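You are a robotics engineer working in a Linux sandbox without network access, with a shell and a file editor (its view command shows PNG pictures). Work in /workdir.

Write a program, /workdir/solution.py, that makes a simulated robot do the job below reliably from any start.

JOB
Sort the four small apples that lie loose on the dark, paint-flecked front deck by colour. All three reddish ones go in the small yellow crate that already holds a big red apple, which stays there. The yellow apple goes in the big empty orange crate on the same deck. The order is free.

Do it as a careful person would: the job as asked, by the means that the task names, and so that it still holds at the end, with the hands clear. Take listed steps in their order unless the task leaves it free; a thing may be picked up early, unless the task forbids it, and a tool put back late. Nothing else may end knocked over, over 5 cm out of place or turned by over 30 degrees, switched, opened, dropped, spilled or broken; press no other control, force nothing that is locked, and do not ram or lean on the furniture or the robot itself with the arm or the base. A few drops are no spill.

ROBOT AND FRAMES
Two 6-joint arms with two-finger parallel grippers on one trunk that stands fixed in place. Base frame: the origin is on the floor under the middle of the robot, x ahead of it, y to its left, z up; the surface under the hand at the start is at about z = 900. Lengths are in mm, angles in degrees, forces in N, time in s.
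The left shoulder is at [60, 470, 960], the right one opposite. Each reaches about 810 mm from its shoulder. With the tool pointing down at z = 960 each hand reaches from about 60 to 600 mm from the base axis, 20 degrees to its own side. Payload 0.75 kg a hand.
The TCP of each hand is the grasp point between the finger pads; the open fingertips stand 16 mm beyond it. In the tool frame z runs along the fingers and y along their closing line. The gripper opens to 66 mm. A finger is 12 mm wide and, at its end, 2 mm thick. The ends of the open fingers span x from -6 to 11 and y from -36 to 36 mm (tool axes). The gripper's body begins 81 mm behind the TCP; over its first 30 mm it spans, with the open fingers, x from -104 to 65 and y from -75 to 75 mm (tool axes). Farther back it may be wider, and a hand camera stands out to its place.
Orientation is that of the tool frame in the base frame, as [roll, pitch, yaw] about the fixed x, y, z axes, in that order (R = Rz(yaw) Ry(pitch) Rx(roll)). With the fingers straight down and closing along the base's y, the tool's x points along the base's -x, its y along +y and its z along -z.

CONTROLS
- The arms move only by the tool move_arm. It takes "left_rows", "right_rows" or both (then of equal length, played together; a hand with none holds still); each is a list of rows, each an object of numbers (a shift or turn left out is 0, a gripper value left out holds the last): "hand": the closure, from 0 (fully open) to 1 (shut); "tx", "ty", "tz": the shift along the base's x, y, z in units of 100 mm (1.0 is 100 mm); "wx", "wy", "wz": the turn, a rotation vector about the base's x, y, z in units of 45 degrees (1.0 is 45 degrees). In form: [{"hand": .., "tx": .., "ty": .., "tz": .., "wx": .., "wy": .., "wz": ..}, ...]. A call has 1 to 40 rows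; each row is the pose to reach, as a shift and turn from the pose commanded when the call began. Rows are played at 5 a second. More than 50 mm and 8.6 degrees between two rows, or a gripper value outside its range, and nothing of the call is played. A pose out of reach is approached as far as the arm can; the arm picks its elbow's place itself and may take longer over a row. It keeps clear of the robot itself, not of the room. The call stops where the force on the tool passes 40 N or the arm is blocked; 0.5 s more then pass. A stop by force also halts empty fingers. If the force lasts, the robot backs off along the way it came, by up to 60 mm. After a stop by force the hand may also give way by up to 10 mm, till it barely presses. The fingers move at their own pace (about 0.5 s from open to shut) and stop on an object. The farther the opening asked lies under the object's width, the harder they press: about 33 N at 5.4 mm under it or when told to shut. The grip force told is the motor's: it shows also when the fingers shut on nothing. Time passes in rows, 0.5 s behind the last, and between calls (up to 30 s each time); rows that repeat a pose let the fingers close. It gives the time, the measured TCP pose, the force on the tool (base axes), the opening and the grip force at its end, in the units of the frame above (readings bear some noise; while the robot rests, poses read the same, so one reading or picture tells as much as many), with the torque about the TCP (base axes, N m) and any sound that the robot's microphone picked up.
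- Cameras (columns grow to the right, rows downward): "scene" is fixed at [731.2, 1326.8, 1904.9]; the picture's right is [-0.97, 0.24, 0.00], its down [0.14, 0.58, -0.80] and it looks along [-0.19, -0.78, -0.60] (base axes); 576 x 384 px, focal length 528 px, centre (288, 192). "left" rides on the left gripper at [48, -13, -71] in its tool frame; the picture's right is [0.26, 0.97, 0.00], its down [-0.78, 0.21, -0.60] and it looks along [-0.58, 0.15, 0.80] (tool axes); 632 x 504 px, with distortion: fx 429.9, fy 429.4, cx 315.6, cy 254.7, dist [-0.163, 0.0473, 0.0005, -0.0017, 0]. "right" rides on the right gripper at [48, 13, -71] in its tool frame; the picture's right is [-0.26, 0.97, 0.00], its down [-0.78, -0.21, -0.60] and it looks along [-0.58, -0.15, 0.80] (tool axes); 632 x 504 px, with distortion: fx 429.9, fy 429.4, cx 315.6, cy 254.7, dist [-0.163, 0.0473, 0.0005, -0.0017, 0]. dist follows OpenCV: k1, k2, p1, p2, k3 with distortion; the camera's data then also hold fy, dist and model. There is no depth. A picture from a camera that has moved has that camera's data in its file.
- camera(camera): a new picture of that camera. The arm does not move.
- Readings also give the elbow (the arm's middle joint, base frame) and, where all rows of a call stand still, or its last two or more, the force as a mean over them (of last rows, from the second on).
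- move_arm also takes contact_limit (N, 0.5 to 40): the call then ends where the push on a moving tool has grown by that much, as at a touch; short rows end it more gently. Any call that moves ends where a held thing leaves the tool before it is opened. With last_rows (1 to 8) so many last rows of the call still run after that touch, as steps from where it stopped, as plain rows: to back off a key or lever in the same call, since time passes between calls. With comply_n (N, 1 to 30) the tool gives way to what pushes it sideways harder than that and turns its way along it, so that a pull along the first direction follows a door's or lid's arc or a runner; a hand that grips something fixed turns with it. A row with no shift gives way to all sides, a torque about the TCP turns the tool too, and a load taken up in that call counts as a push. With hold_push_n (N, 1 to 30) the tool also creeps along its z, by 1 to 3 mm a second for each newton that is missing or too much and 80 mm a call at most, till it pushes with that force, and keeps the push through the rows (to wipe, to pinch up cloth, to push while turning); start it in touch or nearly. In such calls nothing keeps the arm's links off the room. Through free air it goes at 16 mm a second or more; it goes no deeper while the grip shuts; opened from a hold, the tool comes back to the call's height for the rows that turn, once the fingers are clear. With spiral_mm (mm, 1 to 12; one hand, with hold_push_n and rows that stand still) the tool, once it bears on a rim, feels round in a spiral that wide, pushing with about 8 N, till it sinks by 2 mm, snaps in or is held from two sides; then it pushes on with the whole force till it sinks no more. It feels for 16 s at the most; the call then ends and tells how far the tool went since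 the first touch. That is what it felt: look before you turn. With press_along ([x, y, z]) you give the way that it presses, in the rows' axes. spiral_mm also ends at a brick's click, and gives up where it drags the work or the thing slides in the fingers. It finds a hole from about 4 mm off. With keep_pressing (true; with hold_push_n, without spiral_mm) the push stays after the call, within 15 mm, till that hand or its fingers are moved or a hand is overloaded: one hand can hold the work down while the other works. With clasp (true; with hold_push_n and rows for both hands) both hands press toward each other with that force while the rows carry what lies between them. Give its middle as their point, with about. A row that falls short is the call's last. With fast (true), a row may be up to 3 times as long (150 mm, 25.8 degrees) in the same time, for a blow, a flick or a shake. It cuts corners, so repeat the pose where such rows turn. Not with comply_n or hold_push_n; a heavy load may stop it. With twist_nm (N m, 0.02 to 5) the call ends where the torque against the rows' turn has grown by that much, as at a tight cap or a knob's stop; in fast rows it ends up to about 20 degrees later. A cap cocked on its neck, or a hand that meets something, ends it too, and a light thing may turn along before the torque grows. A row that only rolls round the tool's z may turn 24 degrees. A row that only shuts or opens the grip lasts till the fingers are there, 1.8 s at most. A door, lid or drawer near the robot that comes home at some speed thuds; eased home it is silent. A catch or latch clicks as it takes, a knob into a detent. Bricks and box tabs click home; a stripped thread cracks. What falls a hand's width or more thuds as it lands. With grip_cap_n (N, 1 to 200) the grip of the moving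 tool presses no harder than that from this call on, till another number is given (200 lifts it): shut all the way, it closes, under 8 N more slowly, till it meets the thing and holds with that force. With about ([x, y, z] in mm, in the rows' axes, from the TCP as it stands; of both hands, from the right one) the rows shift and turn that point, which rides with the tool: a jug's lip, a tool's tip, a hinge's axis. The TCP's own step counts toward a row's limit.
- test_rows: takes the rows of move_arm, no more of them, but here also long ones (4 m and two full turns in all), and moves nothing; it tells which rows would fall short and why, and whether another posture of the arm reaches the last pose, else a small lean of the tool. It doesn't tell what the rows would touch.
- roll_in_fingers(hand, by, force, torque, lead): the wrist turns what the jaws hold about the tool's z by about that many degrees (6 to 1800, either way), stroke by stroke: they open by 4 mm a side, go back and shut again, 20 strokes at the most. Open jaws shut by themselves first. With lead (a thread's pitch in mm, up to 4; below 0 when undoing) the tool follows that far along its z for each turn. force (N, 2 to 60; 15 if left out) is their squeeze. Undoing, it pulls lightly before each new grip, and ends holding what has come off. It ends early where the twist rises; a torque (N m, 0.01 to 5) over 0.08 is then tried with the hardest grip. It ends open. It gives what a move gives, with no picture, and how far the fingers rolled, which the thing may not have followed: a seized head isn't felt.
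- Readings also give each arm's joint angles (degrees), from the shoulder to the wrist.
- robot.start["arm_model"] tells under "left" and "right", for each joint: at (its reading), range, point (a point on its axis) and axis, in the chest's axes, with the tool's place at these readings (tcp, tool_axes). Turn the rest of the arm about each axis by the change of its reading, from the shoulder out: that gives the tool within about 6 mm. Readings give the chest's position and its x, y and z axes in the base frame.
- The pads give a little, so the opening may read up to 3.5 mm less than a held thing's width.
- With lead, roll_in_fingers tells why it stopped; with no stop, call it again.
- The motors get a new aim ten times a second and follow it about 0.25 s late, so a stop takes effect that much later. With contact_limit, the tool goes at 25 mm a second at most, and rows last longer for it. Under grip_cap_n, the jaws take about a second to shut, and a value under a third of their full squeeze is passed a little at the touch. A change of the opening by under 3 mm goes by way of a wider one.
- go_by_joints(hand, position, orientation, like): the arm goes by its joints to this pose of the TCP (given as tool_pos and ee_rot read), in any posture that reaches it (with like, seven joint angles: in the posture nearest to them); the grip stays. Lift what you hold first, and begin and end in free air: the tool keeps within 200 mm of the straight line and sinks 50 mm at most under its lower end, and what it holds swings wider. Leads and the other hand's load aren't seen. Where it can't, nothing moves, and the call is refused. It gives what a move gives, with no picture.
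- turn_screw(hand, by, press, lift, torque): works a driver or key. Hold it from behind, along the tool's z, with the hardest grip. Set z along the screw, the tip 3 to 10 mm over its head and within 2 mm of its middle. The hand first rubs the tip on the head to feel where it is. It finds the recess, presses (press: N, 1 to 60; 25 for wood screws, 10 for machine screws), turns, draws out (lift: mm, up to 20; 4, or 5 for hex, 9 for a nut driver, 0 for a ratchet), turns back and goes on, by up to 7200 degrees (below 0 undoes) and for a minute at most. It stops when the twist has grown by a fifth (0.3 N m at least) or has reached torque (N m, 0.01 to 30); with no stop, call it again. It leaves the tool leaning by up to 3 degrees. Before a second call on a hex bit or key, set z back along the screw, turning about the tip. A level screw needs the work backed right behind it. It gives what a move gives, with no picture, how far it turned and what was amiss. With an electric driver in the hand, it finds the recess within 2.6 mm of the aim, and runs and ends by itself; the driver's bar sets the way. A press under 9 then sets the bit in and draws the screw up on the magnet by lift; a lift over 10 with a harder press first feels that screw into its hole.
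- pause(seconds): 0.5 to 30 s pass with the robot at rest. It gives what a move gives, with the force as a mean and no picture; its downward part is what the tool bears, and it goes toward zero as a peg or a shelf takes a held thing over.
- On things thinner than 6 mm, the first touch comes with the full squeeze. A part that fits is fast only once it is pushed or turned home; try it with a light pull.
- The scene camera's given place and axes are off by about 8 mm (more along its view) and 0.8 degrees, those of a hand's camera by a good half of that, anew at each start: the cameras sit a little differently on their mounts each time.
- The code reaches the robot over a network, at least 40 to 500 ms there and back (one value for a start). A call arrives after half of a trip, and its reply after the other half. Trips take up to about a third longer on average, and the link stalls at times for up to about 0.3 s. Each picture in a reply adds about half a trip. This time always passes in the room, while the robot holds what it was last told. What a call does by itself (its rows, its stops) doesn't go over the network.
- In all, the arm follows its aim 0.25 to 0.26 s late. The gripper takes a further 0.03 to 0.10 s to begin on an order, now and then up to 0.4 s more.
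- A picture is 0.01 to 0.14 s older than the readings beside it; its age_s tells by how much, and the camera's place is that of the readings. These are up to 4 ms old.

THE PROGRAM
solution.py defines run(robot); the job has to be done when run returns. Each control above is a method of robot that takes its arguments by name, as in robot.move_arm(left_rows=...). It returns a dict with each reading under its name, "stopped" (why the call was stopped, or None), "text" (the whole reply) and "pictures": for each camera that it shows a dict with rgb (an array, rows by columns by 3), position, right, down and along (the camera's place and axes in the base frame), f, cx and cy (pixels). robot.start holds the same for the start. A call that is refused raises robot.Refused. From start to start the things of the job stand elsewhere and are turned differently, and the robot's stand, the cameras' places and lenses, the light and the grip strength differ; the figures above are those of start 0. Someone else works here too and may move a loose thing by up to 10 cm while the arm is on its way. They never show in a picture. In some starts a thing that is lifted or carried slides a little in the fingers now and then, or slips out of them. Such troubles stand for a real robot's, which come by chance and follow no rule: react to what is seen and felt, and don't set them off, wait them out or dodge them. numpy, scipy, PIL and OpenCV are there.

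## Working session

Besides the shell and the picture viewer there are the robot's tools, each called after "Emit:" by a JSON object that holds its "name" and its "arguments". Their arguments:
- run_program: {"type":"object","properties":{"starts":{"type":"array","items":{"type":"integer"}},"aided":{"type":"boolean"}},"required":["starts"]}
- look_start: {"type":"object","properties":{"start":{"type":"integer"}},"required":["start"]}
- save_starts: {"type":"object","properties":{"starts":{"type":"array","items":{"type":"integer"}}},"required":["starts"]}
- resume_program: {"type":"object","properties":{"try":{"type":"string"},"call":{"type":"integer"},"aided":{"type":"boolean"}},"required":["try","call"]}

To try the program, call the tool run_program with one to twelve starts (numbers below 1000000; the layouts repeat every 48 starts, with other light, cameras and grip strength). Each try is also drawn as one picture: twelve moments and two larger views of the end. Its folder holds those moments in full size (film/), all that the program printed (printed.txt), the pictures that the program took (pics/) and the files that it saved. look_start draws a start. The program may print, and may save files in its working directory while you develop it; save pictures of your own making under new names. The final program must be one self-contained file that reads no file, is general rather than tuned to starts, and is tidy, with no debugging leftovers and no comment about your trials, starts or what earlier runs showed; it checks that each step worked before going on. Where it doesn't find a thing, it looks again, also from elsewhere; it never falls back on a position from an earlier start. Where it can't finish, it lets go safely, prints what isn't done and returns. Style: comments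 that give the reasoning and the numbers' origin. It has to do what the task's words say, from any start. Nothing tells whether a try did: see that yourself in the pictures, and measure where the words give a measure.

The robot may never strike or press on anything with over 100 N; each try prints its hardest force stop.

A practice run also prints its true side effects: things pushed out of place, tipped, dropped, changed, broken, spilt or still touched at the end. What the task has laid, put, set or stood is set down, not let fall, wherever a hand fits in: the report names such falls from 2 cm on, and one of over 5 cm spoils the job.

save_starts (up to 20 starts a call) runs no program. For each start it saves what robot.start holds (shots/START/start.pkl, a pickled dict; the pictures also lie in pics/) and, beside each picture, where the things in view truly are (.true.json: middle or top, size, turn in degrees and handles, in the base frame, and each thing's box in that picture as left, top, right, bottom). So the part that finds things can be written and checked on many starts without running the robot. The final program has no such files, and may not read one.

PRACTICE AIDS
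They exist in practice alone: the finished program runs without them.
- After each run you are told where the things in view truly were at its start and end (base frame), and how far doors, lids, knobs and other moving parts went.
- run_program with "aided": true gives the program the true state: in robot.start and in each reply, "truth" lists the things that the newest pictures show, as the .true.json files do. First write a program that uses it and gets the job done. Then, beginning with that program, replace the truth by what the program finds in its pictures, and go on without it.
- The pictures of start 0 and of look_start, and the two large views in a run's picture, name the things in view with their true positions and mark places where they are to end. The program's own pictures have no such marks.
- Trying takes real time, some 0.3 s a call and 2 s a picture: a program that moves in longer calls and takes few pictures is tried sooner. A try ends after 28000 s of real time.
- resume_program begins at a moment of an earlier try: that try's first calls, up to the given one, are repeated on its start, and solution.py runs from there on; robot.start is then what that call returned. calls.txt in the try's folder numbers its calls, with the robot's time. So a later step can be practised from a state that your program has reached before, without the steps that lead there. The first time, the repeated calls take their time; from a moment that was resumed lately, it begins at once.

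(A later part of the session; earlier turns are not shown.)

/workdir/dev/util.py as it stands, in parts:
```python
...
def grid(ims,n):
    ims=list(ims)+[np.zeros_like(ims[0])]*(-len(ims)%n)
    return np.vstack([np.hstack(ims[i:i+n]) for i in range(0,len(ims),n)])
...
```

Emit:
{"name": "run_program", "arguments": {"starts": [32,33,34,35,36,37,38,39,40,41,42,43], "aided": false}}

```text
start 32: the program ran to its end; ended at 353 s after 153 calls; force stops 0; side effects: none; picture: runs/024_start32/film.png
truly, at the start (base frame, mm): undersized apple middle [565.0, -70.0, 929.0], turned -177.0 degrees; yellow picking crate middle [735.0, -170.0, 942.0], turned 90.0 degrees; undersized apple middle [547.0, -267.0, 929.0], turned 85.0 degrees; undersized apple middle [536.0, -161.0, 931.0], turned 179.0 degrees; undersized apple middle [534.0, 26.0, 927.0], turned -140.0 degrees; crate middle [614.0, 348.0, 950.0], turned -171.0 degrees; apple middle [785.0, -271.0, 945.0], turned 90.0 degrees
truly, at the end (base frame, mm): undersized apple middle [745.0, -181.0, 936.0], turned -138.0 degrees; yellow picking crate middle [735.0, -170.0, 942.0], turned 90.0 degrees; undersized apple middle [677.0, -157.0, 936.0], turned 91.0 degrees; undersized apple middle [697.0, -244.0, 938.0], turned -160.0 degrees; undersized apple middle [530.0, 288.0, 934.0], turned -117.0 degrees; crate middle [614.0, 348.0, 950.0], turned -171.0 degrees; apple middle [785.0, -271.0, 945.0], turned 90.0 degrees
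All four apples are sorted.

start 33: the program ran to its end; ended at 319 s after 151 calls; force stops 0; side effects: none; picture: runs/024_start33/film.png
truly, at the start (base frame, mm): undersized apple middle [349.0, -69.0, 929.0], turned 90.0 degrees; yellow picking crate middle [637.0, -231.0, 942.0], turned -31.0 degrees; undersized apple middle [332.0, -266.0, 929.0], turned 54.0 degrees; undersized apple middle [337.0, -160.0, 931.0], turned -66.0 degrees; undersized apple middle [320.0, 60.0, 927.0], turned 32.0 degrees; crate middle [492.0, 314.0, 950.0], turned 173.0 degrees; apple middle [525.0, -223.0, 945.0], turned -31.0 degrees
truly, at the end (base frame, mm): undersized apple middle [597.0, -172.0, 936.0], turned 51.0 degrees; yellow picking crate middle [637.0, -231.0, 942.0], turned -31.0 degrees; undersized apple middle [679.0, -256.0, 936.0], turned 40.0 degrees; undersized apple middle [609.0, -275.0, 938.0], turned 81.0 degrees; undersized apple middle [499.0, 331.0, 934.0], turned 66.0 degrees; crate middle [492.0, 314.0, 950.0], turned 174.0 degrees; apple middle [525.0, -223.0, 945.0], turned -31.0 degrees
All four apples are sorted.

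start 34: the program ran to its end; ended at 345 s after 153 calls; force stops 0; side effects: none; picture: runs/024_start34/film.png
truly, at the start (base frame, mm): undersized apple middle [370.0, -165.0, 929.0], turned -63.0 degrees; yellow picking crate middle [601.0, -241.0, 942.0], turned 95.0 degrees; undersized apple middle [383.0, -347.0, 929.0], turned 90.0 degrees; undersized apple middle [391.0, -261.0, 931.0], turned 171.0 degrees; undersized apple middle [397.0, -32.0, 927.0], turned 152.0 degrees; crate middle [610.0, 264.0, 950.0], turned 15.0 degrees; apple middle [660.0, -337.0, 945.0], turned 95.0 degrees
truly, at the end (base frame, mm): undersized apple middle [581.0, -311.0, 936.0], turned -103.0 degrees; yellow picking crate middle [601.0, -241.0, 942.0], turned 95.0 degrees; undersized apple middle [576.0, -237.0, 936.0], turned 98.0 degrees; undersized apple middle [594.0, -153.0, 938.0], turned -101.0 degrees; undersized apple middle [610.0, 296.0, 934.0], turned -137.0 degrees; crate middle [610.0, 264.0, 950.0], turned 15.0 degrees; apple middle [660.0, -337.0, 945.0], turned 95.0 degrees
All four apples are sorted.

start 35: the program ran to its end; ended at 358 s after 159 calls; force stops 0; side effects: none; picture: runs/024_start35/film.png
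truly, at the start (base frame, mm): undersized apple middle [377.0, -168.0, 929.0], turned 162.0 degrees; yellow picking crate middle [570.0, -246.0, 942.0], turned 84.0 degrees; undersized apple middle [369.0, -375.0, 929.0], turned -98.0 degrees; undersized apple middle [369.0, -282.0, 931.0], turned -171.0 degrees; undersized apple middle [376.0, -20.0, 927.0], turned -125.0 degrees; crate middle [546.0, 379.0, 950.0], turned 162.0 degrees; apple middle [609.0, -351.0, 945.0], turned 84.0 degrees
truly, at the end (base frame, mm): undersized apple middle [509.0, -312.0, 936.0], turned 125.0 degrees; yellow picking crate middle [570.0, -246.0, 942.0], turned 84.0 degrees; undersized apple middle [528.0, -168.0, 936.0], turned -128.0 degrees; undersized apple middle [574.0, -234.0, 938.0], turned -91.0 degrees; undersized apple middle [523.0, 466.0, 934.0], turned -52.0 degrees; crate middle [546.0, 379.0, 950.0], turned 162.0 degrees; apple middle [609.0, -351.0, 945.0], turned 84.0 degrees
the apple has slid by 4 mm in the fingers
All four apples are sorted.

start 36: the program ran to its end; ended at 378 s after 158 calls; force stops 0; side effects: none; picture: runs/024_start36/film.png
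truly, at the start (base frame, mm): undersized apple middle [407.0, -54.0, 929.0], turned -77.0 degrees; yellow picking crate middle [684.0, -141.0, 942.0], turned 32.0 degrees; undersized apple middle [400.0, -286.0, 929.0], turned 90.0 degrees; undersized apple middle [389.0, -195.0, 931.0], turned -59.0 degrees; undersized apple middle [412.0, 54.0, 927.0], turned 38.0 degrees; crate middle [582.0, 318.0, 950.0], turned 179.0 degrees; apple middle [626.0, -237.0, 945.0], turned 32.0 degrees
truly, at the end (base frame, mm): undersized apple middle [738.0, -154.0, 936.0], turned -62.0 degrees; yellow picking crate middle [684.0, -141.0, 942.0], turned 32.0 degrees; undersized apple middle [673.0, -106.0, 936.0], turned 108.0 degrees; undersized apple middle [612.0, -128.0, 938.0], turned -84.0 degrees; undersized apple middle [516.0, 273.0, 934.0], turned 66.0 degrees; crate middle [582.0, 318.0, 950.0], turned 179.0 degrees; apple middle [626.0, -237.0, 945.0], turned 32.0 degrees
All four apples are sorted.

start 37: the program ran to its end; ended at 385 s after 148 calls; force stops 0; side effects: none; picture: runs/024_start37/film.png
truly, at the start (base frame, mm): undersized apple middle [383.0, -82.0, 929.0], turned 4.0 degrees; yellow picking crate middle [600.0, -172.0, 942.0], turned 90.0 degrees; undersized apple middle [408.0, -300.0, 929.0], turned -142.0 degrees; undersized apple middle [417.0, -201.0, 931.0], turned 10.0 degrees; undersized apple middle [389.0, 7.0, 927.0], turned -152.0 degrees; crate middle [519.0, 354.0, 950.0], turned 9.0 degrees; apple middle [650.0, -273.0, 945.0], turned 90.0 degrees
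truly, at the end (base frame, mm): undersized apple middle [575.0, -177.0, 936.0], turned -5.0 degrees; yellow picking crate middle [600.0, -172.0, 942.0], turned 90.0 degrees; undersized apple middle [553.0, -241.0, 936.0], turned 176.0 degrees; undersized apple middle [605.0, -102.0, 938.0], turned 76.0 degrees; undersized apple middle [417.0, 284.0, 934.0], turned -135.0 degrees; crate middle [519.0, 354.0, 950.0], turned 9.0 degrees; apple middle [650.0, -273.0, 945.0], turned 90.0 degrees
All four apples are sorted.

start 38: the program ran to its end; ended at 317 s after 148 calls; force stops 0; side effects: none; picture: runs/024_start38/film.png
truly, at the start (base frame, mm): undersized apple middle [351.0, -109.0, 929.0], turned -118.0 degrees; yellow picking crate middle [550.0, -207.0, 942.0], turned 90.0 degrees; undersized apple middle [350.0, -317.0, 929.0], turned 90.0 degrees; undersized apple middle [351.0, -208.0, 931.0], turned -105.0 degrees; undersized apple middle [370.0, 66.0, 927.0], turned -144.0 degrees; crate middle [535.0, 369.0, 950.0], turned 163.0 degrees; apple middle [600.0, -307.0, 945.0], turned 90.0 degrees
truly, at the end (base frame, mm): undersized apple middle [498.0, -279.0, 936.0], turned -146.0 degrees; yellow picking crate middle [550.0, -207.0, 942.0], turned 90.0 degrees; undersized apple middle [533.0, -219.0, 936.0], turned 74.0 degrees; undersized apple middle [540.0, -124.0, 938.0], turned -104.0 degrees; undersized apple middle [551.0, 417.0, 934.0], turned -99.0 degrees; crate middle [535.0, 369.0, 950.0], turned 163.0 degrees; apple middle [600.0, -307.0, 945.0], turned 90.0 degrees
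the apple has slid by 5 mm in the fingers
All four apples are sorted.

start 39: the program ran to its end; ended at 393 s after 156 calls; force stops 0; side effects: none; picture: runs/024_start39/film.png
truly, at the start (base frame, mm): undersized apple middle [479.0, -168.0, 929.0], turned 149.0 degrees; yellow picking crate middle [725.0, -261.0, 942.0], turned 60.0 degrees; undersized apple middle [461.0, -366.0, 929.0], turned 171.0 degrees; undersized apple middle [449.0, -273.0, 931.0], turned 106.0 degrees; undersized apple middle [448.0, -78.0, 927.0], turned -91.0 degrees; crate middle [553.0, 287.0, 950.0], turned -79.0 degrees; apple middle [719.0, -374.0, 945.0], turned 60.0 degrees
truly, at the end (base frame, mm): undersized apple middle [651.0, -301.0, 936.0], turned 177.0 degrees; yellow picking crate middle [725.0, -261.0, 942.0], turned 60.0 degrees; undersized apple middle [762.0, -203.0, 936.0], turned 107.0 degrees; undersized apple middle [732.0, -267.0, 938.0], turned 30.0 degrees; undersized apple middle [617.0, 186.0, 934.0], turned -104.0 degrees; crate middle [553.0, 287.0, 950.0], turned -79.0 degrees; apple middle [719.0, -374.0, 945.0], turned 60.0 degrees
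All four apples are sorted.

start 40: the program ran to its end; ended at 340 s after 155 calls; force stops 0; side effects: none; picture: runs/024_start40/film.png
truly, at the start (base frame, mm): undersized apple middle [476.0, -191.0, 929.0], turned -118.0 degrees; yellow picking crate middle [677.0, -270.0, 942.0], turned 90.0 degrees; undersized apple middle [475.0, -369.0, 929.0], turned -110.0 degrees; undersized apple middle [479.0, -279.0, 931.0], turned 90.0 degrees; undersized apple middle [503.0, -59.0, 927.0], turned -58.0 degrees; crate middle [546.0, 318.0, 950.0], turned 48.0 degrees; apple middle [727.0, -370.0, 945.0], turned 90.0 degrees
truly, at the end (base frame, mm): undersized apple middle [633.0, -333.0, 936.0], turned -40.0 degrees; yellow picking crate middle [677.0, -270.0, 942.0], turned 90.0 degrees; undersized apple middle [684.0, -278.0, 936.0], turned -108.0 degrees; undersized apple middle [626.0, -223.0, 938.0], turned 25.0 degrees; undersized apple middle [711.0, 353.0, 934.0], turned -52.0 degrees; crate middle [546.0, 318.0, 950.0], turned 48.0 degrees; apple middle [727.0, -370.0, 945.0], turned 90.0 degrees
All four apples are sorted.

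start 41: the program ran to its end; ended at 402 s after 151 calls; force stops 0; side effects: none; picture: runs/024_start41/film.png
truly, at the start (base frame, mm): undersized apple middle [356.0, -47.0, 929.0], turned 171.0 degrees; yellow picking crate middle [584.0, -120.0, 942.0], turned 90.0 degrees; undersized apple middle [356.0, -240.0, 929.0], turned -132.0 degrees; undersized apple middle [344.0, -149.0, 931.0], turned -92.0 degrees; undersized apple middle [353.0, 131.0, 927.0], turned 12.0 degrees; crate middle [525.0, 439.0, 950.0], turned 175.0 degrees; apple middle [634.0, -221.0, 945.0], turned 90.0 degrees
truly, at the end (base frame, mm): undersized apple middle [541.0, -186.0, 936.0], turned 99.0 degrees; yellow picking crate middle [584.0, -120.0, 942.0], turned 90.0 degrees; undersized apple middle [580.0, -126.0, 936.0], turned -137.0 degrees; undersized apple middle [595.0, -25.0, 938.0], turned -101.0 degrees; undersized apple middle [397.0, 402.0, 934.0], turned 65.0 degrees; crate middle [525.0, 439.0, 950.0], turned 175.0 degrees; apple middle [634.0, -221.0, 945.0], turned 90.0 degrees
All four apples are sorted.

start 42: the program ran to its end; ended at 361 s after 156 calls; force stops 0; side effects: none; picture: runs/024_start42/film.png
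truly, at the start (base frame, mm): undersized apple middle [349.0, 4.0, 929.0], turned 90.0 degrees; yellow picking crate middle [624.0, -78.0, 942.0], turned 78.0 degrees; undersized apple middle [368.0, -209.0, 929.0], turned 72.0 degrees; undersized apple middle [350.0, -86.0, 931.0], turned 48.0 degrees; undersized apple middle [376.0, 188.0, 927.0], turned 86.0 degrees; crate middle [460.0, 410.0, 950.0], turned 179.0 degrees; apple middle [651.0, -187.0, 945.0], turned 78.0 degrees
truly, at the end (base frame, mm): undersized apple middle [564.0, -144.0, 936.0], turned -33.0 degrees; yellow picking crate middle [624.0, -78.0, 942.0], turned 78.0 degrees; undersized apple middle [633.0, -46.0, 935.0], turned 116.0 degrees; undersized apple middle [567.0, -52.0, 938.0], turned 13.0 degrees; undersized apple middle [498.0, 463.0, 934.0], turned 161.0 degrees; crate middle [460.0, 410.0, 950.0], turned 179.0 degrees; apple middle [651.0, -187.0, 945.0], turned 78.0 degrees
All four apples are sorted.

start 43: the program ran to its end; ended at 442 s after 154 calls; force stops 0; side effects: none; picture: runs/024_start43/film.png
truly, at the start (base frame, mm): undersized apple middle [421.0, -186.0, 929.0], turned -31.0 degrees; yellow picking crate middle [619.0, -273.0, 942.0], turned 90.0 degrees; undersized apple middle [433.0, -410.0, 929.0], turned 120.0 degrees; undersized apple middle [424.0, -281.0, 931.0], turned 14.0 degrees; undersized apple middle [401.0, -89.0, 927.0], turned 13.0 degrees; crate middle [595.0, 301.0, 950.0], turned 100.0 degrees; apple middle [669.0, -373.0, 945.0], turned 90.0 degrees
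truly, at the end (base frame, mm): undersized apple middle [580.0, -346.0, 936.0], turned -17.0 degrees; yellow picking crate middle [619.0, -273.0, 942.0], turned 90.0 degrees; undersized apple middle [558.0, -253.0, 936.0], turned 102.0 degrees; undersized apple middle [637.0, -270.0, 938.0], turned 43.0 degrees; undersized apple middle [694.0, 367.0, 934.0], turned 63.0 degrees; crate middle [595.0, 301.0, 950.0], turned 100.0 degrees; apple middle [669.0, -373.0, 945.0], turned 90.0 degrees
the apple has slid by 4 mm in the fingers
All four apples are sorted.
```

```bash
cd /workdir && ls runs | tail -15 && ls runs/024_start32* && wc solution.py && md5sum solution.py && sed -n 1,80p dev/util.py
```

```text
023_start268
023_start269
023_start271
024_start32
024_start33
024_start34
024_start35
024_start36
024_start37
024_start38
024_start39
024_start40
024_start41
024_start42
024_start43
calls.txt
film
film.png
pics
printed.txt
solution.py
 1509 10198 77977 solution.py
ac68ab685cd9addd8aee6dce757f08bf  solution.py
import pickle,numpy as np,cv2,json
from scipy.spatial.transform import Rotation as Rot
def proj(p,X):
    X=np.asarray(X,float);R=np.array([p['right'],p['down'],p['along']]);c=(X-p['position'])@R.T
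    x,y=c[...,0]/c[...,2],c[...,1]/c[...,2]
    k1,k2,p1,p2,k3=p.get('dist',np.zeros(5));r2=x*x+y*y;g=1+k1*r2+k2*r2*r2
    return np.stack([p['f']*(x*g+2*p1*x*y+p2*(r2+2*x*x))+p['cx'],p.get('fy',p['f'])*(y*g+p1*(r2+2*y*y)+2*p2*x*y)+p['cy']],-1)
def pose(o,h): return np.array(o[h+'_tool_pos']),Rot.from_euler('xyz',o[h+'_ee_rot'],degrees=True).as_matrix()
def pics(path):
    out=[]
    for n,k,o in pickle.load(open(path,'rb')):
        if 'left_tool_pos' in o: last=o
        for c,p in o['pictures'].items(): out.append((c,p,last,o.get('truth')))
    return out
def draw_truth(p,things,sc=1):
    im=cv2.resize(np.ascontiguousarray(p['rgb'][...,::-1]),None,fx=sc,fy=sc,interpolation=cv2.INTER_CUBIC)
    def poly(X,col):
        c=(X-p['position'])@np.array([p['right'],p['down'],p['along']]).T
        ok=(c[:,2]>10)&(np.hypot(c[:,0],c[:,1])<1.3*c[:,2])
        for q in (proj(p,X)[ok]+.5)*sc-.5: cv2.circle(im,(int(round(q[0])),int(round(q[1]))),0,col,-1)
    for t in things:
        c=np.array(t['centre'])
        if 'apple' in t['name']:
            d=c-p['position'];D=np.linalg.norm(d);d/=D;u=np.cross(d,[0,1,0]);u/=np.linalg.norm(u);v=np.cross(d,u);a=np.linspace(0,6.28,150)[:,None];r=np.mean(t['size'])/2
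            poly(c+(u*np.cos(a)+v*np.sin(a))*r/np.sqrt(1-(r/D)**2),(0,255,0))
        else:
            s=np.array(t['size'])/2;R=Rot.from_euler('z',t['yaw'],degrees=True).as_matrix()
            for z in (-1,1):
                C=np.array([[1,1,z],[-1,1,z],[-1,-1,z],[1,-1,z],[1,1,z]])*s@R.T+c
                for i in range(4): poly(np.linspace(C[i],C[i+1],200),(255,255,0))
    return im
def grid(ims,n):
    ims=list(ims)+[np.zeros_like(ims[0])]*(-len(ims)%n)
    return np.vstack([np.hstack(ims[i:i+n]) for i in range(0,len(ims),n)])
def shot(s): return pickle.load(open(f'shots/{s}/start.pkl','rb')),json.load(open(f'shots/{s}/pics/000_scene.true.json'))['things']
```

```bash
cd /workdir && sed -n 1,420p solution.py
```

```text
"""Sort the loose apples: the three reddish ones into the yellow crate, the yellow one into the orange crate.

1. The scene camera finds the crates and apples. There is no depth, but all of them rest on the deck
   or on a crate's floor, so their outlines tell where they are.
2. The hands truly lie some degrees from where they are read. Each looks at its crate from four
   postures, and the errors of joints and cameras are fitted so that all pictures agree.
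3. For each apple, a grasp and a release are planned together, clear of the walls and the other
   apples. The hand aims anew from its pictures as it closes in, and sets the apple on the crate's floor.
4. Each step is checked by the fingers' opening, by where the hand has got to and by new pictures. What
   doesn't work out raises a Setback, and the job goes on from what the cameras then show.

Lengths are in mm and angles in degrees, in the base frame unless another is named.
"""

import contextlib
import copy
import functools
import itertools
from collections import Counter

import cv2
import numpy as np
from scipy.ndimage import gaussian_filter1d, map_coordinates
from scipy.optimize import least_squares
from scipy.spatial.transform import Rotation

X, Y, Z = np.eye(3)
norm = np.linalg.norm


class Setback(Exception):
    """A step did not work out; the job looks again and goes on from what it sees."""


def turn(vector):
    """Rotation matrices for rotation vectors given in degrees."""
    vector = np.asarray(vector, float)
    return Rotation.from_rotvec(vector.reshape(-1, 3), degrees=True).as_matrix().reshape(vector.shape + (3,))


def about(axis, angle):
    return turn(np.multiply.outer(angle, axis))


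def turn_between(old, new):
    return Rotation.from_matrix(new @ old.T).as_rotvec(degrees=True)


def unit(vector):
    return vector / np.maximum(norm(vector, axis=-1, keepdims=True), 1e-9)


def angle(a, b):
    return np.degrees(np.arccos(np.clip((unit(a) * unit(b)).sum(-1), -1, 1)))


def grid(*values):
    """All combinations of the values, one to a row."""
    return np.stack(np.meshgrid(*values), -1).reshape(-1, len(values)).astype(float)


def camera_axes(picture):
    return np.array([picture["right"], picture["down"], picture["along"]])


def in_batches(function, rows, size=500):
    """The function's values for all rows, a few at a time: all at once would take hundreds of megabytes."""
    return np.concatenate([function(batch) for batch in np.array_split(rows, len(rows) // size + 1)], -1)


def evolve(cost, bounds, niches, keep=220):
    """Sample within the bounds, then vary the best of each niche; gives these, cheapest first."""
    random = np.random.default_rng(0)
    low, high = np.array(bounds, float).T
    samples = random.uniform(low, high, (3000 * len(low), len(low)))
    for spread in (0.1, 0.07, 0.05, 0.03, 0.02, 0.01, None):
        costs = in_batches(cost, samples)
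        order = np.argsort(costs)
        firsts = np.unique((samples[order] - low) // niches, axis=0, return_index=True)[1]
        best = order[np.sort(firsts)[:keep]]
        if spread is None:
            return samples[best], costs[best]
        changes = random.normal(size=(25, len(best), len(low))) * spread * (high - low)
        changes[0] = 0
        changes *= random.random(changes.shape) < 0.6
        samples = np.clip(samples[best] + changes, low, high).reshape(-1, len(low))


# ---------------------------------------------------------------------------------------------
# Arms
# ---------------------------------------------------------------------------------------------

# Distances between the joint points of robot.start["arm_model"]. The upper arm is cranked, so
# that the arm is straight when the elbow reads CRANK.
UPPER_ARM, FOREARM, WRIST_TO_TCP, CRANK = 305.9, 300.0, 199.7, 11.3
# Joint angles q are those of waist, shoulder, elbow, forearm roll, wrist pitch and spin. These
# limits are their ranges less a few degrees, and 15 degrees short of a straight elbow or wrist.
JOINT_MIN = np.array([-120, -95, 27, -90, 15, -171])
JOINT_MAX = np.array([120, 66, 150, 90, 122, 171])
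# Where shoulder and elbow move in opposite senses, their friction of up to 6 N m reads as a force
# on the arm's lever. On a lever shorter than this, that comes near the 40 N that stop a move.
STRETCHED = 165.0
OPEN, EMPTY = 66.0, 25.0  # the full opening, and one below which the fingers hold no apple
ROW_KEYS = ("tx", "ty", "tz", "wx", "wy", "wz")
FINGERS_DOWN = np.diag([-1.0, 1.0, -1.0])
# The open gripper as rows of balls (first, last, count; a ball is x, y, z and radius in the tool
# frame), from the given spans and from pictures of it. One half is listed, the other mirrors it.
FINGER = np.vstack([np.linspace(*row) for row in [
    ((7, 34, 15, 2), (27, 59, -45, 2), 7), ((-1, 34, 15, 2), (-24, 59, -50, 2), 7),  # its outer edges
    ((17, 38, -15, 2), (27, 42, -45, 2), 4), ((-14, 38, -18, 2), (-24, 42, -50, 2), 4)]])  # its inner edges
HALF_GRIPPER = np.vstack([FINGER] + [np.linspace(*row) for row in [
    ((-14, 54, -62, 8), (14, 54, -62, 8), 3),  # the finger's carriage
    ((-16, 73, -77, 3), (16, 73, -77, 3), 3), ((-24, 71, -95, 6), (14, 71, -95, 6), 3),  # the rail's end
    ((-103, 21, -104, 5), (-58, 21, -121, 5), 4), ((-32, 8, -90, 9), (-32, 8, -110, 9), 2),  # the bracket
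    ((25, 6, -86, 7), (38, 6, -86, 7), 2), ((-8, 2, -128, 34), (0, 2, -170, 40), 2)]])  # camera stalk, motors


def lever(q):
    """The elbow's distance from the line between shoulder and TCP, in the arm's plane."""
    bend, roll, pitch = np.radians([q[..., 2] - CRANK, q[..., 3], q[..., 4]])
    hand = WRIST_TO_TCP * (np.cos(pitch) + 1j * np.sin(pitch) * np.cos(roll))
    return UPPER_ARM * np.sin(np.minimum(np.angle(UPPER_ARM + np.exp(1j * bend) * (FOREARM + hand)), np.pi / 2))


class Arm:
    """One arm: its true joint angles q and TCP pose p, R, and moves that make up for its friction."""

    def __init__(self, robot, side):
        self.robot, self.side = robot, side
        self.sign = 1 if side == "left" else -1
        self.shoulder = np.array([60.0, 470.0 * self.sign, 960.0])
        self.bias = np.zeros(6)  # how far the joints truly stand from their readings
        self.offset = np.zeros(3)  # how far the shoulder truly lies from its given place
        self.loaded = False
        self.read(robot.start)
        self.goal, self.sense = self.q, np.ones(6)  # where the joints were sent, and which way they went last
        self.command = None  # the joint angles that rows count from; None while they aren't known
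        self.rough = False  # whether they are known only to a centimetre or two, as after a stop by force
        picture = robot.start["pictures"][side]
        self.given_lens = (picture["position"] - self.p) @ self.R
        self.given_axes = camera_axes(picture) @ self.R
        self.mount(self.given_lens, self.given_axes)

    # Readings

    def read(self, reply):
        self.locate(np.array(reply[self.side + "_tool_pos"], float),
                    Rotation.from_euler("xyz", reply[self.side + "_ee_rot"], degrees=True).as_matrix())
        self.opening = reply[self.side + "_opening"]

    def locate(self, p, R):
        self.q = self.joints(p + self.offset, R) + self.bias
        self.p, self.R = self.pose(self.q)

    def as_read(self, q):
        p, R = self.pose(q - self.bias)
        return p - self.offset, R

    def photograph(self):
        """A picture from the hand. Its camera's place is a fresher reading of the pose, too."""
        picture = self.robot.camera(camera=self.side)["pictures"][self.side]
        R = Rotation.from_matrix(camera_axes(picture).T @ self.given_axes).as_matrix()
        self.locate(picture["position"] - R @ self.given_lens, R)
        return picture

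    def mount(self, lens, axes):
        """Set the camera's place and axes in the tool frame. Its housing lies behind the lens."""
        self.lens, self.lens_axes = lens, axes
        self.gripper = np.vstack([HALF_GRIPPER, HALF_GRIPPER * [1, -1, 1, 1], np.r_[lens - 12.5 * axes[2], 13]])

    def camera(self, q, error=np.zeros(12)):
        """The camera's place and axes. An error adds to bias (6) and offset (3), and turns the camera (3)."""
        p, R = self.pose(q + error[..., :6])
        R = R @ turn(error[..., 9:])
        return p + error[..., 6:9] + R @ self.lens, self.lens_axes @ np.swapaxes(R, -1, -2)

    def correct(self, error):
        """Take in the error that a calibration has found."""
        self.bias, self.q, self.goal, self.command = np.array([self.bias, self.q, self.goal, self.command]) + error[:6]
        self.offset, self.shoulder = np.array([self.offset, self.shoulder]) + error[6:9]
        self.p, self.R = self.pose(self.q)
        self.mount(turn(error[9:]) @ self.lens, self.lens_axes @ turn(error[9:]).T)

    # Kinematics and shape

    def joints(self, p, R):
        """Joint angles (elbow up) for poses; a pose out of reach gives a straight elbow."""
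        wrist = p - WRIST_TO_TCP * R[..., 2] - self.shoulder
        cos_bend = ((wrist ** 2).sum(-1) - UPPER_ARM ** 2 - FOREARM ** 2) / (2 * UPPER_ARM * FOREARM)
        bend = np.arccos(np.clip(cos_bend, -1, 1))
        waist = np.arctan2(wrist[..., 1], wrist[..., 0])
        upper = (np.arctan2(norm(wrist[..., :2], axis=-1), wrist[..., 2])
                 - np.arctan2(FOREARM * np.sin(bend), UPPER_ARM + FOREARM * np.cos(bend)))
        waist, upper, bend = np.degrees([waist, upper, bend])
        m = about(Y, -upper - bend) @ about(Z, -waist) @ R
        roll, pitch, spin = np.degrees([np.arctan2(m[..., 1, 2], m[..., 0, 2]),
                                        np.arccos(np.clip(m[..., 2, 2], -1, 1)),
                                        np.arctan2(m[..., 2, 1], -m[..., 2, 0])])
        return np.stack([waist, upper - CRANK, bend + CRANK, roll, pitch, spin], -1)

    def pose(self, q):
        waist, upper, elbow, roll, pitch, spin = q.T
        fore = about(Z, waist) @ about(Y, upper + elbow)
        R = fore @ about(Z, roll) @ about(Y, pitch) @ about(Z, spin)
        return self.elbow(q) + FOREARM * fore[..., 2] + WRIST_TO_TCP * R[..., 2], R

    def elbow(self, q):
        return self.shoulder + UPPER_ARM * (about(Z, q[..., 0]) @ about(Y, q[..., 1] + CRANK))[..., 2]

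    def attitude(self, p, lean, side_lean, spin):
        """Fingers down, then leaning away from the shoulder and sideways, spun about their length.

        With no spin they close across the arm's plane and the camera is on the shoulder's side.
        """
        out = p - self.shoulder
        bearing = np.degrees(np.arctan2(out[..., 1], out[..., 0]))
        return about(Z, bearing) @ about(Y, -lean) @ about(X, side_lean) @ about(Z, spin) @ FINGERS_DOWN

    def least_lean(self, p, span=585.0):
        """The outward lean at which the wrist is no farther than span from the shoulder."""
        out = p - self.shoulder
        far = norm(out, axis=-1)
        at_tcp = np.arccos(np.clip((far ** 2 + WRIST_TO_TCP ** 2 - span ** 2) / (2 * far * WRIST_TO_TCP), -1, 1))
        return np.maximum(0, np.degrees(np.arccos(-out[..., 2] / far) - at_tcp))

    def gripper_points(self, p, R):
        return p[..., None, :] + self.gripper[:, :3] @ np.swapaxes(R, -1, -2)

    def fingers(self):
        """Points along each finger's edges, in the tool frame and at the present opening."""
        return [(FINGER[:, :3] - (OPEN - self.opening) / 2 * Y) * [1, side, 1] for side in (-1, 1)]

    def limbs(self):
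        """The arm as a few convex parts, each given by points and a thickness round them."""
        body = self.gripper_points(self.p, self.R)[self.gripper[:, 2] < -55]
        bones = [self.shoulder, self.elbow(self.q), self.p - WRIST_TO_TCP * self.R[:, 2], body.mean(0)]
        return ([(self.p + finger @ self.R.T, 8) for finger in self.fingers()] + [(body, 16)]
                + [(np.array(ends), 42) for ends in itertools.pairwise(bones)])

    # Moves

    def lifted(self, q, height):
        """Shoulder and elbow lift together, the wrist gives a little: near the deck, that is straight up."""
        way = np.array([0, -1, -0.2, 0, 0.3, 0])
        return q + way * height / norm(self.pose(q + way)[0] - self.pose(q)[0])

    def above(self, q, level):
        """Lifted, if need be, till all of the hand and what it holds is above the level."""
        for _ in range(2):
            p, R = self.pose(q)
            lowest = min((self.gripper_points(p, R)[:, 2] - self.gripper[:, 3]).min(), p[2] - 40 * self.loaded)
            q = self.lifted(q, max(level - lowest, 0))
        return q

    def travel(self, q, level):
        """Go up to the level, and over to the joint angles or, if they are lower, to above them."""
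        if self.rough:
            with contextlib.suppress(Setback):  # a command that is off is no reason not to put it right
                self.move(self.above(self.goal, level))
            self.anchor(self.goal)
        straight = np.linspace(self.above(self.goal, level), self.above(q, level), 10)
        way = [self.above(point, level) for point in straight]
        # Back from a stretch it goes over a ridge, so that shoulder and elbow first both lift, then both sink.
        bent = next((number for number, point in enumerate(way) if lever(point) > STRETCHED), -1)
        if way[bent][1] < way[0][1] and way[bent][2] > way[0][2]:
            ridge = (way[0] + way[bent]) / 2
            ridge[1:3] = way[bent][1] - 2, way[0][2] - 2
            way[1:bent] = [ridge]
        self.move(*way)
        if self.rough:
            self.anchor(self.goal)

    def touch_down(self, q, step, tolerance):
        """The last stretch of a descent. The hand would end as much too low as it is now, so aim off by that."""
        with contextlib.suppress(Setback):  # a touch just short of the end is as good as arriving
            self.move(self.lifted(q, np.clip(self.pose(self.goal)[0][2] - self.p[2], -4, 10)), step=step)
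        self.check_arrival(q, tolerance)

    def check_arrival(self, q, tolerance):
        """The arm is so soft that something can hold it back by centimetres before a force stops it."""
        short = norm(self.p - self.pose(q)[0])
        # Friction leaves a free hand within 10 mm. Beyond that, it may be the command that is off.
        self.rough |= short > 11
        if short > tolerance:
            self.goal = self.q
            raise Setback(f"the {self.side} hand ends {short:.0f} mm from its aim")

    def grip(self, opening):
        """A stop by force halts the fingers too, but it also ends the push, so they are told again."""
        if all(self.send([{"hand": 1 - opening / OPEN}]) for _ in range(5)):
            raise Setback(f"the {self.side} fingers keep being stopped")

    def move(self, *goals, step=35.0):
        """Pass through the joint angles, by about step mm a row. A stop that friction explains doesn't end that."""
        way = []
        for start, end in itertools.pairwise([self.goal, *goals]):
            count = max(norm(self.pose(end)[0] - self.pose(start)[0]) / step, np.abs(end - start).max() / 7)
            way += list(np.linspace(start, end, int(count) + 2)[1:])
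        for _ in range(8):
            stopped = self.play(way)
            if not stopped:
                return self.check_arrival(self.goal, 30 if self.rough else 20)
            if "force" not in stopped or lever(self.q) > STRETCHED:
                break
            way = way[np.argmin(norm(way - self.q, axis=1)) + 1:] or way[-1:]
        raise Setback(f"the {self.side} arm: {stopped}")

    def lead(self, q):
        """The command that takes the joints on to q.

        Each comes to rest off its command by an amount that depends on the way it went last (readings
        against commands; the shoulder's is for a reach of 500 mm). Left so, a lifted hand ends 35 mm low.
        """
        self.sense = np.where(np.abs(q - self.goal) > 0.01, q - self.goal, self.sense)
        self.goal = q
        lag = np.where(self.sense > 0, [-0.1, 0.3, -0.07, 0, -0.17, 0], [0.1, 2.45, 0.8, 0, 0.35, 0])
        lag[1] *= norm((self.pose(q)[0] - self.shoulder)[:2]) / 500
        return q - lag

    def play(self, way):
        """Play the way as rows of at most 50 mm and 8.6 degrees. Gives the reason if they weren't all played."""
        if self.command is None:
            self.anchor(self.lifted(self.q, 8))
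        steps = []
        for start, end in itertools.pairwise([self.command, *map(self.lead, way)]):
            (p0, R0), (p1, R1) = self.pose(start), self.pose(end)
            count = max(norm(p1 - p0) / 47, norm(turn_between(R0, R1)) / 7.3)
            steps += list(np.linspace(start, end, int(count) + 2)[1:])
        # 16 rows turn by 120 degrees at most, where rotation vectors still add up nearly straight.
        for first in range(0, len(steps), 16):
            p0, R0 = self.as_read(self.command)
            part = steps[first:first + 16]
            self.command = part[-1]
            stopped = self.send([dict(zip(ROW_KEYS, np.r_[(p - p0) / 100, turn_between(R0, R) / 45].tolist()))
                                 for p, R in map(self.as_read, part)])
            if stopped:
                return stopped
        return None

    def send(self, rows):
        reply = self.robot.move_arm(**{self.side + "_rows": rows})
        self.read(reply)
        stopped = reply["stopped"] or "out of reach" in reply["text"] and "out of reach"
        if stopped:
            self.goal, self.rough = self.q, True
            self.command = self.q if "now the measured one" in reply["text"] else None
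        return stopped

    def anchor(self, q):
        """Make the command known, by a short move to q: only go_by_joints takes an absolute pose."""
        command = self.lead(q)
        p, R = self.as_read(command)
        like = np.insert((command - self.bias) * [-self.sign, 1, 1, -self.sign, 1, -self.sign], 2, 0)
        self.command, self.rough = command, True
        reply = self.robot.go_by_joints(hand=self.side, position=p.tolist(), like=like.tolist(),
                                        orientation=Rotation.from_matrix(R).as_euler("xyz", degrees=True).tolist())
        self.read(reply)
        self.rough = bool(reply["stopped"])


# ---------------------------------------------------------------------------------------------
# Things
#
# Each thing has three numbers, its fit, that pictures must tell. outline() gives points of its
# outline as a camera sees it, with the directions out of it there, in the thing's own axes;
# place() takes such points to the base frame. Both also work on many fits at once.
# ---------------------------------------------------------------------------------------------

DECK = 900.0
# Measured on the crates: both have upright walls and floors this thick and corners this round,
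# and the foot is this much narrower than the rim on each side.
WALL, FLOOR, CORNER, FOOT_INSET = 17.0, 7.0, 22.0, 3.3
FLAT = 0.9  # the height of an apple's middle over the radius of its outline
BIG = 37.0  # a radius between the small apples' (29 to 34 mm) and the big one's (41 mm)
LEEWAY = 4.0  # how much nearer than to other things the hand may come to a small apple in a crate


def corner_distance(x, y):
    """Signed distance from the quarter plane where both x and y are negative."""
    return np.hypot(np.maximum(x, 0), np.maximum(y, 0)) + np.minimum(np.maximum(x, y), 0)


class Crate:
    """An open crate standing on the deck. Its fit is x, y and the bearing of its long side."""

    def __init__(self, colour, tint, length, width, height):
        self.colour, self.tint = colour, tint
        self.half, self.rim = np.array([length, width]) / 2, DECK + height
        self.fit = None

    def place(self, fit, local):
        return local @ about(Z, -fit[..., 2]) + fit[..., None, :] * [1, 1, 0]

    def outline(self, fit, eye, count=48):
        """A side that faces the camera shows its foot against the background, any other its rim."""
        out = np.repeat([X, Y, -X, -Y], count // 4, axis=0)
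        along = np.cross(Z, out) * np.tile(np.linspace(-1, 1, count // 4), 4)[:, None]
        local = out * np.r_[self.half, 0] + along * np.r_[self.half - CORNER, 0]
        ahead = ((eye - self.place(fit, local)) * (out @ about(Z, -fit[..., 2]))).sum(-1, keepdims=True)
        facing = ahead * (self.rim - DECK) > FOOT_INSET * (eye[2] - self.rim)
        return local + np.where(facing, (DECK + 3.5) * Z - FOOT_INSET * out, self.rim * Z), out

    def likeness(self, view):
        return view.tinted(self.tint)

    def off_by(self, fit):
        """About how far the corners would lie from where they are, with that other fit."""
        return norm(fit[:2] - self.fit[:2]) + norm(self.half) * abs(np.sin(np.radians(fit[2] - self.fit[2])))

    def outside(self, points):
        """How far points lie outside the outer wall, seen from above; below zero within it."""
        local = (points[..., :2] - self.fit[:2]) @ about(Z, self.fit[2])[:2, :2]
        return corner_distance(*np.moveaxis(np.abs(local) - self.half + CORNER, -1, 0)) - CORNER

    def distance(self, points):
        return corner_distance(np.abs(self.outside(points) + WALL / 2) - WALL / 2, points[..., 2] - self.rim)

    def hides(self, points, eye):
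        """Whether a wall stands between the points and the eye."""
        to_rim = (eye - points) * (self.rim - points[..., 2:]) / (eye[2] - points[..., 2:])
```

```bash
cd /workdir && cmp solution.py runs/024_start32/solution.py && echo same; python3 -c "
import cv2,sys,numpy as np
sys.path.insert(0,'dev')
import util
im=cv2.imread('runs/024_start32/film.png');print(im.shape)
ims=[]
for s in range(32,44):
    im=cv2.imread(f'runs/024_start{s}/film.png')
    e=im[-400:,:600].copy()
    cv2.putText(e,str(s),(540,390),0,1,(255,255,255),2)
    ims.append(e)
cv2.imwrite('/tmp/end024a.png',util.grid(ims[:6],3))
cv2.imwrite('/tmp/end024b.png',util.grid(ims[6:],3))
"; ls runs/024_start32/film
```

```text
same
(1000, 1280, 3)
00_0s.png
01_26s.png
02_54s.png
03_74s.png
04_121s.png
05_153s.png
06_181s.png
07_214s.png
08_250s.png
09_283s.png
10_321s.png
11_353s.png
```

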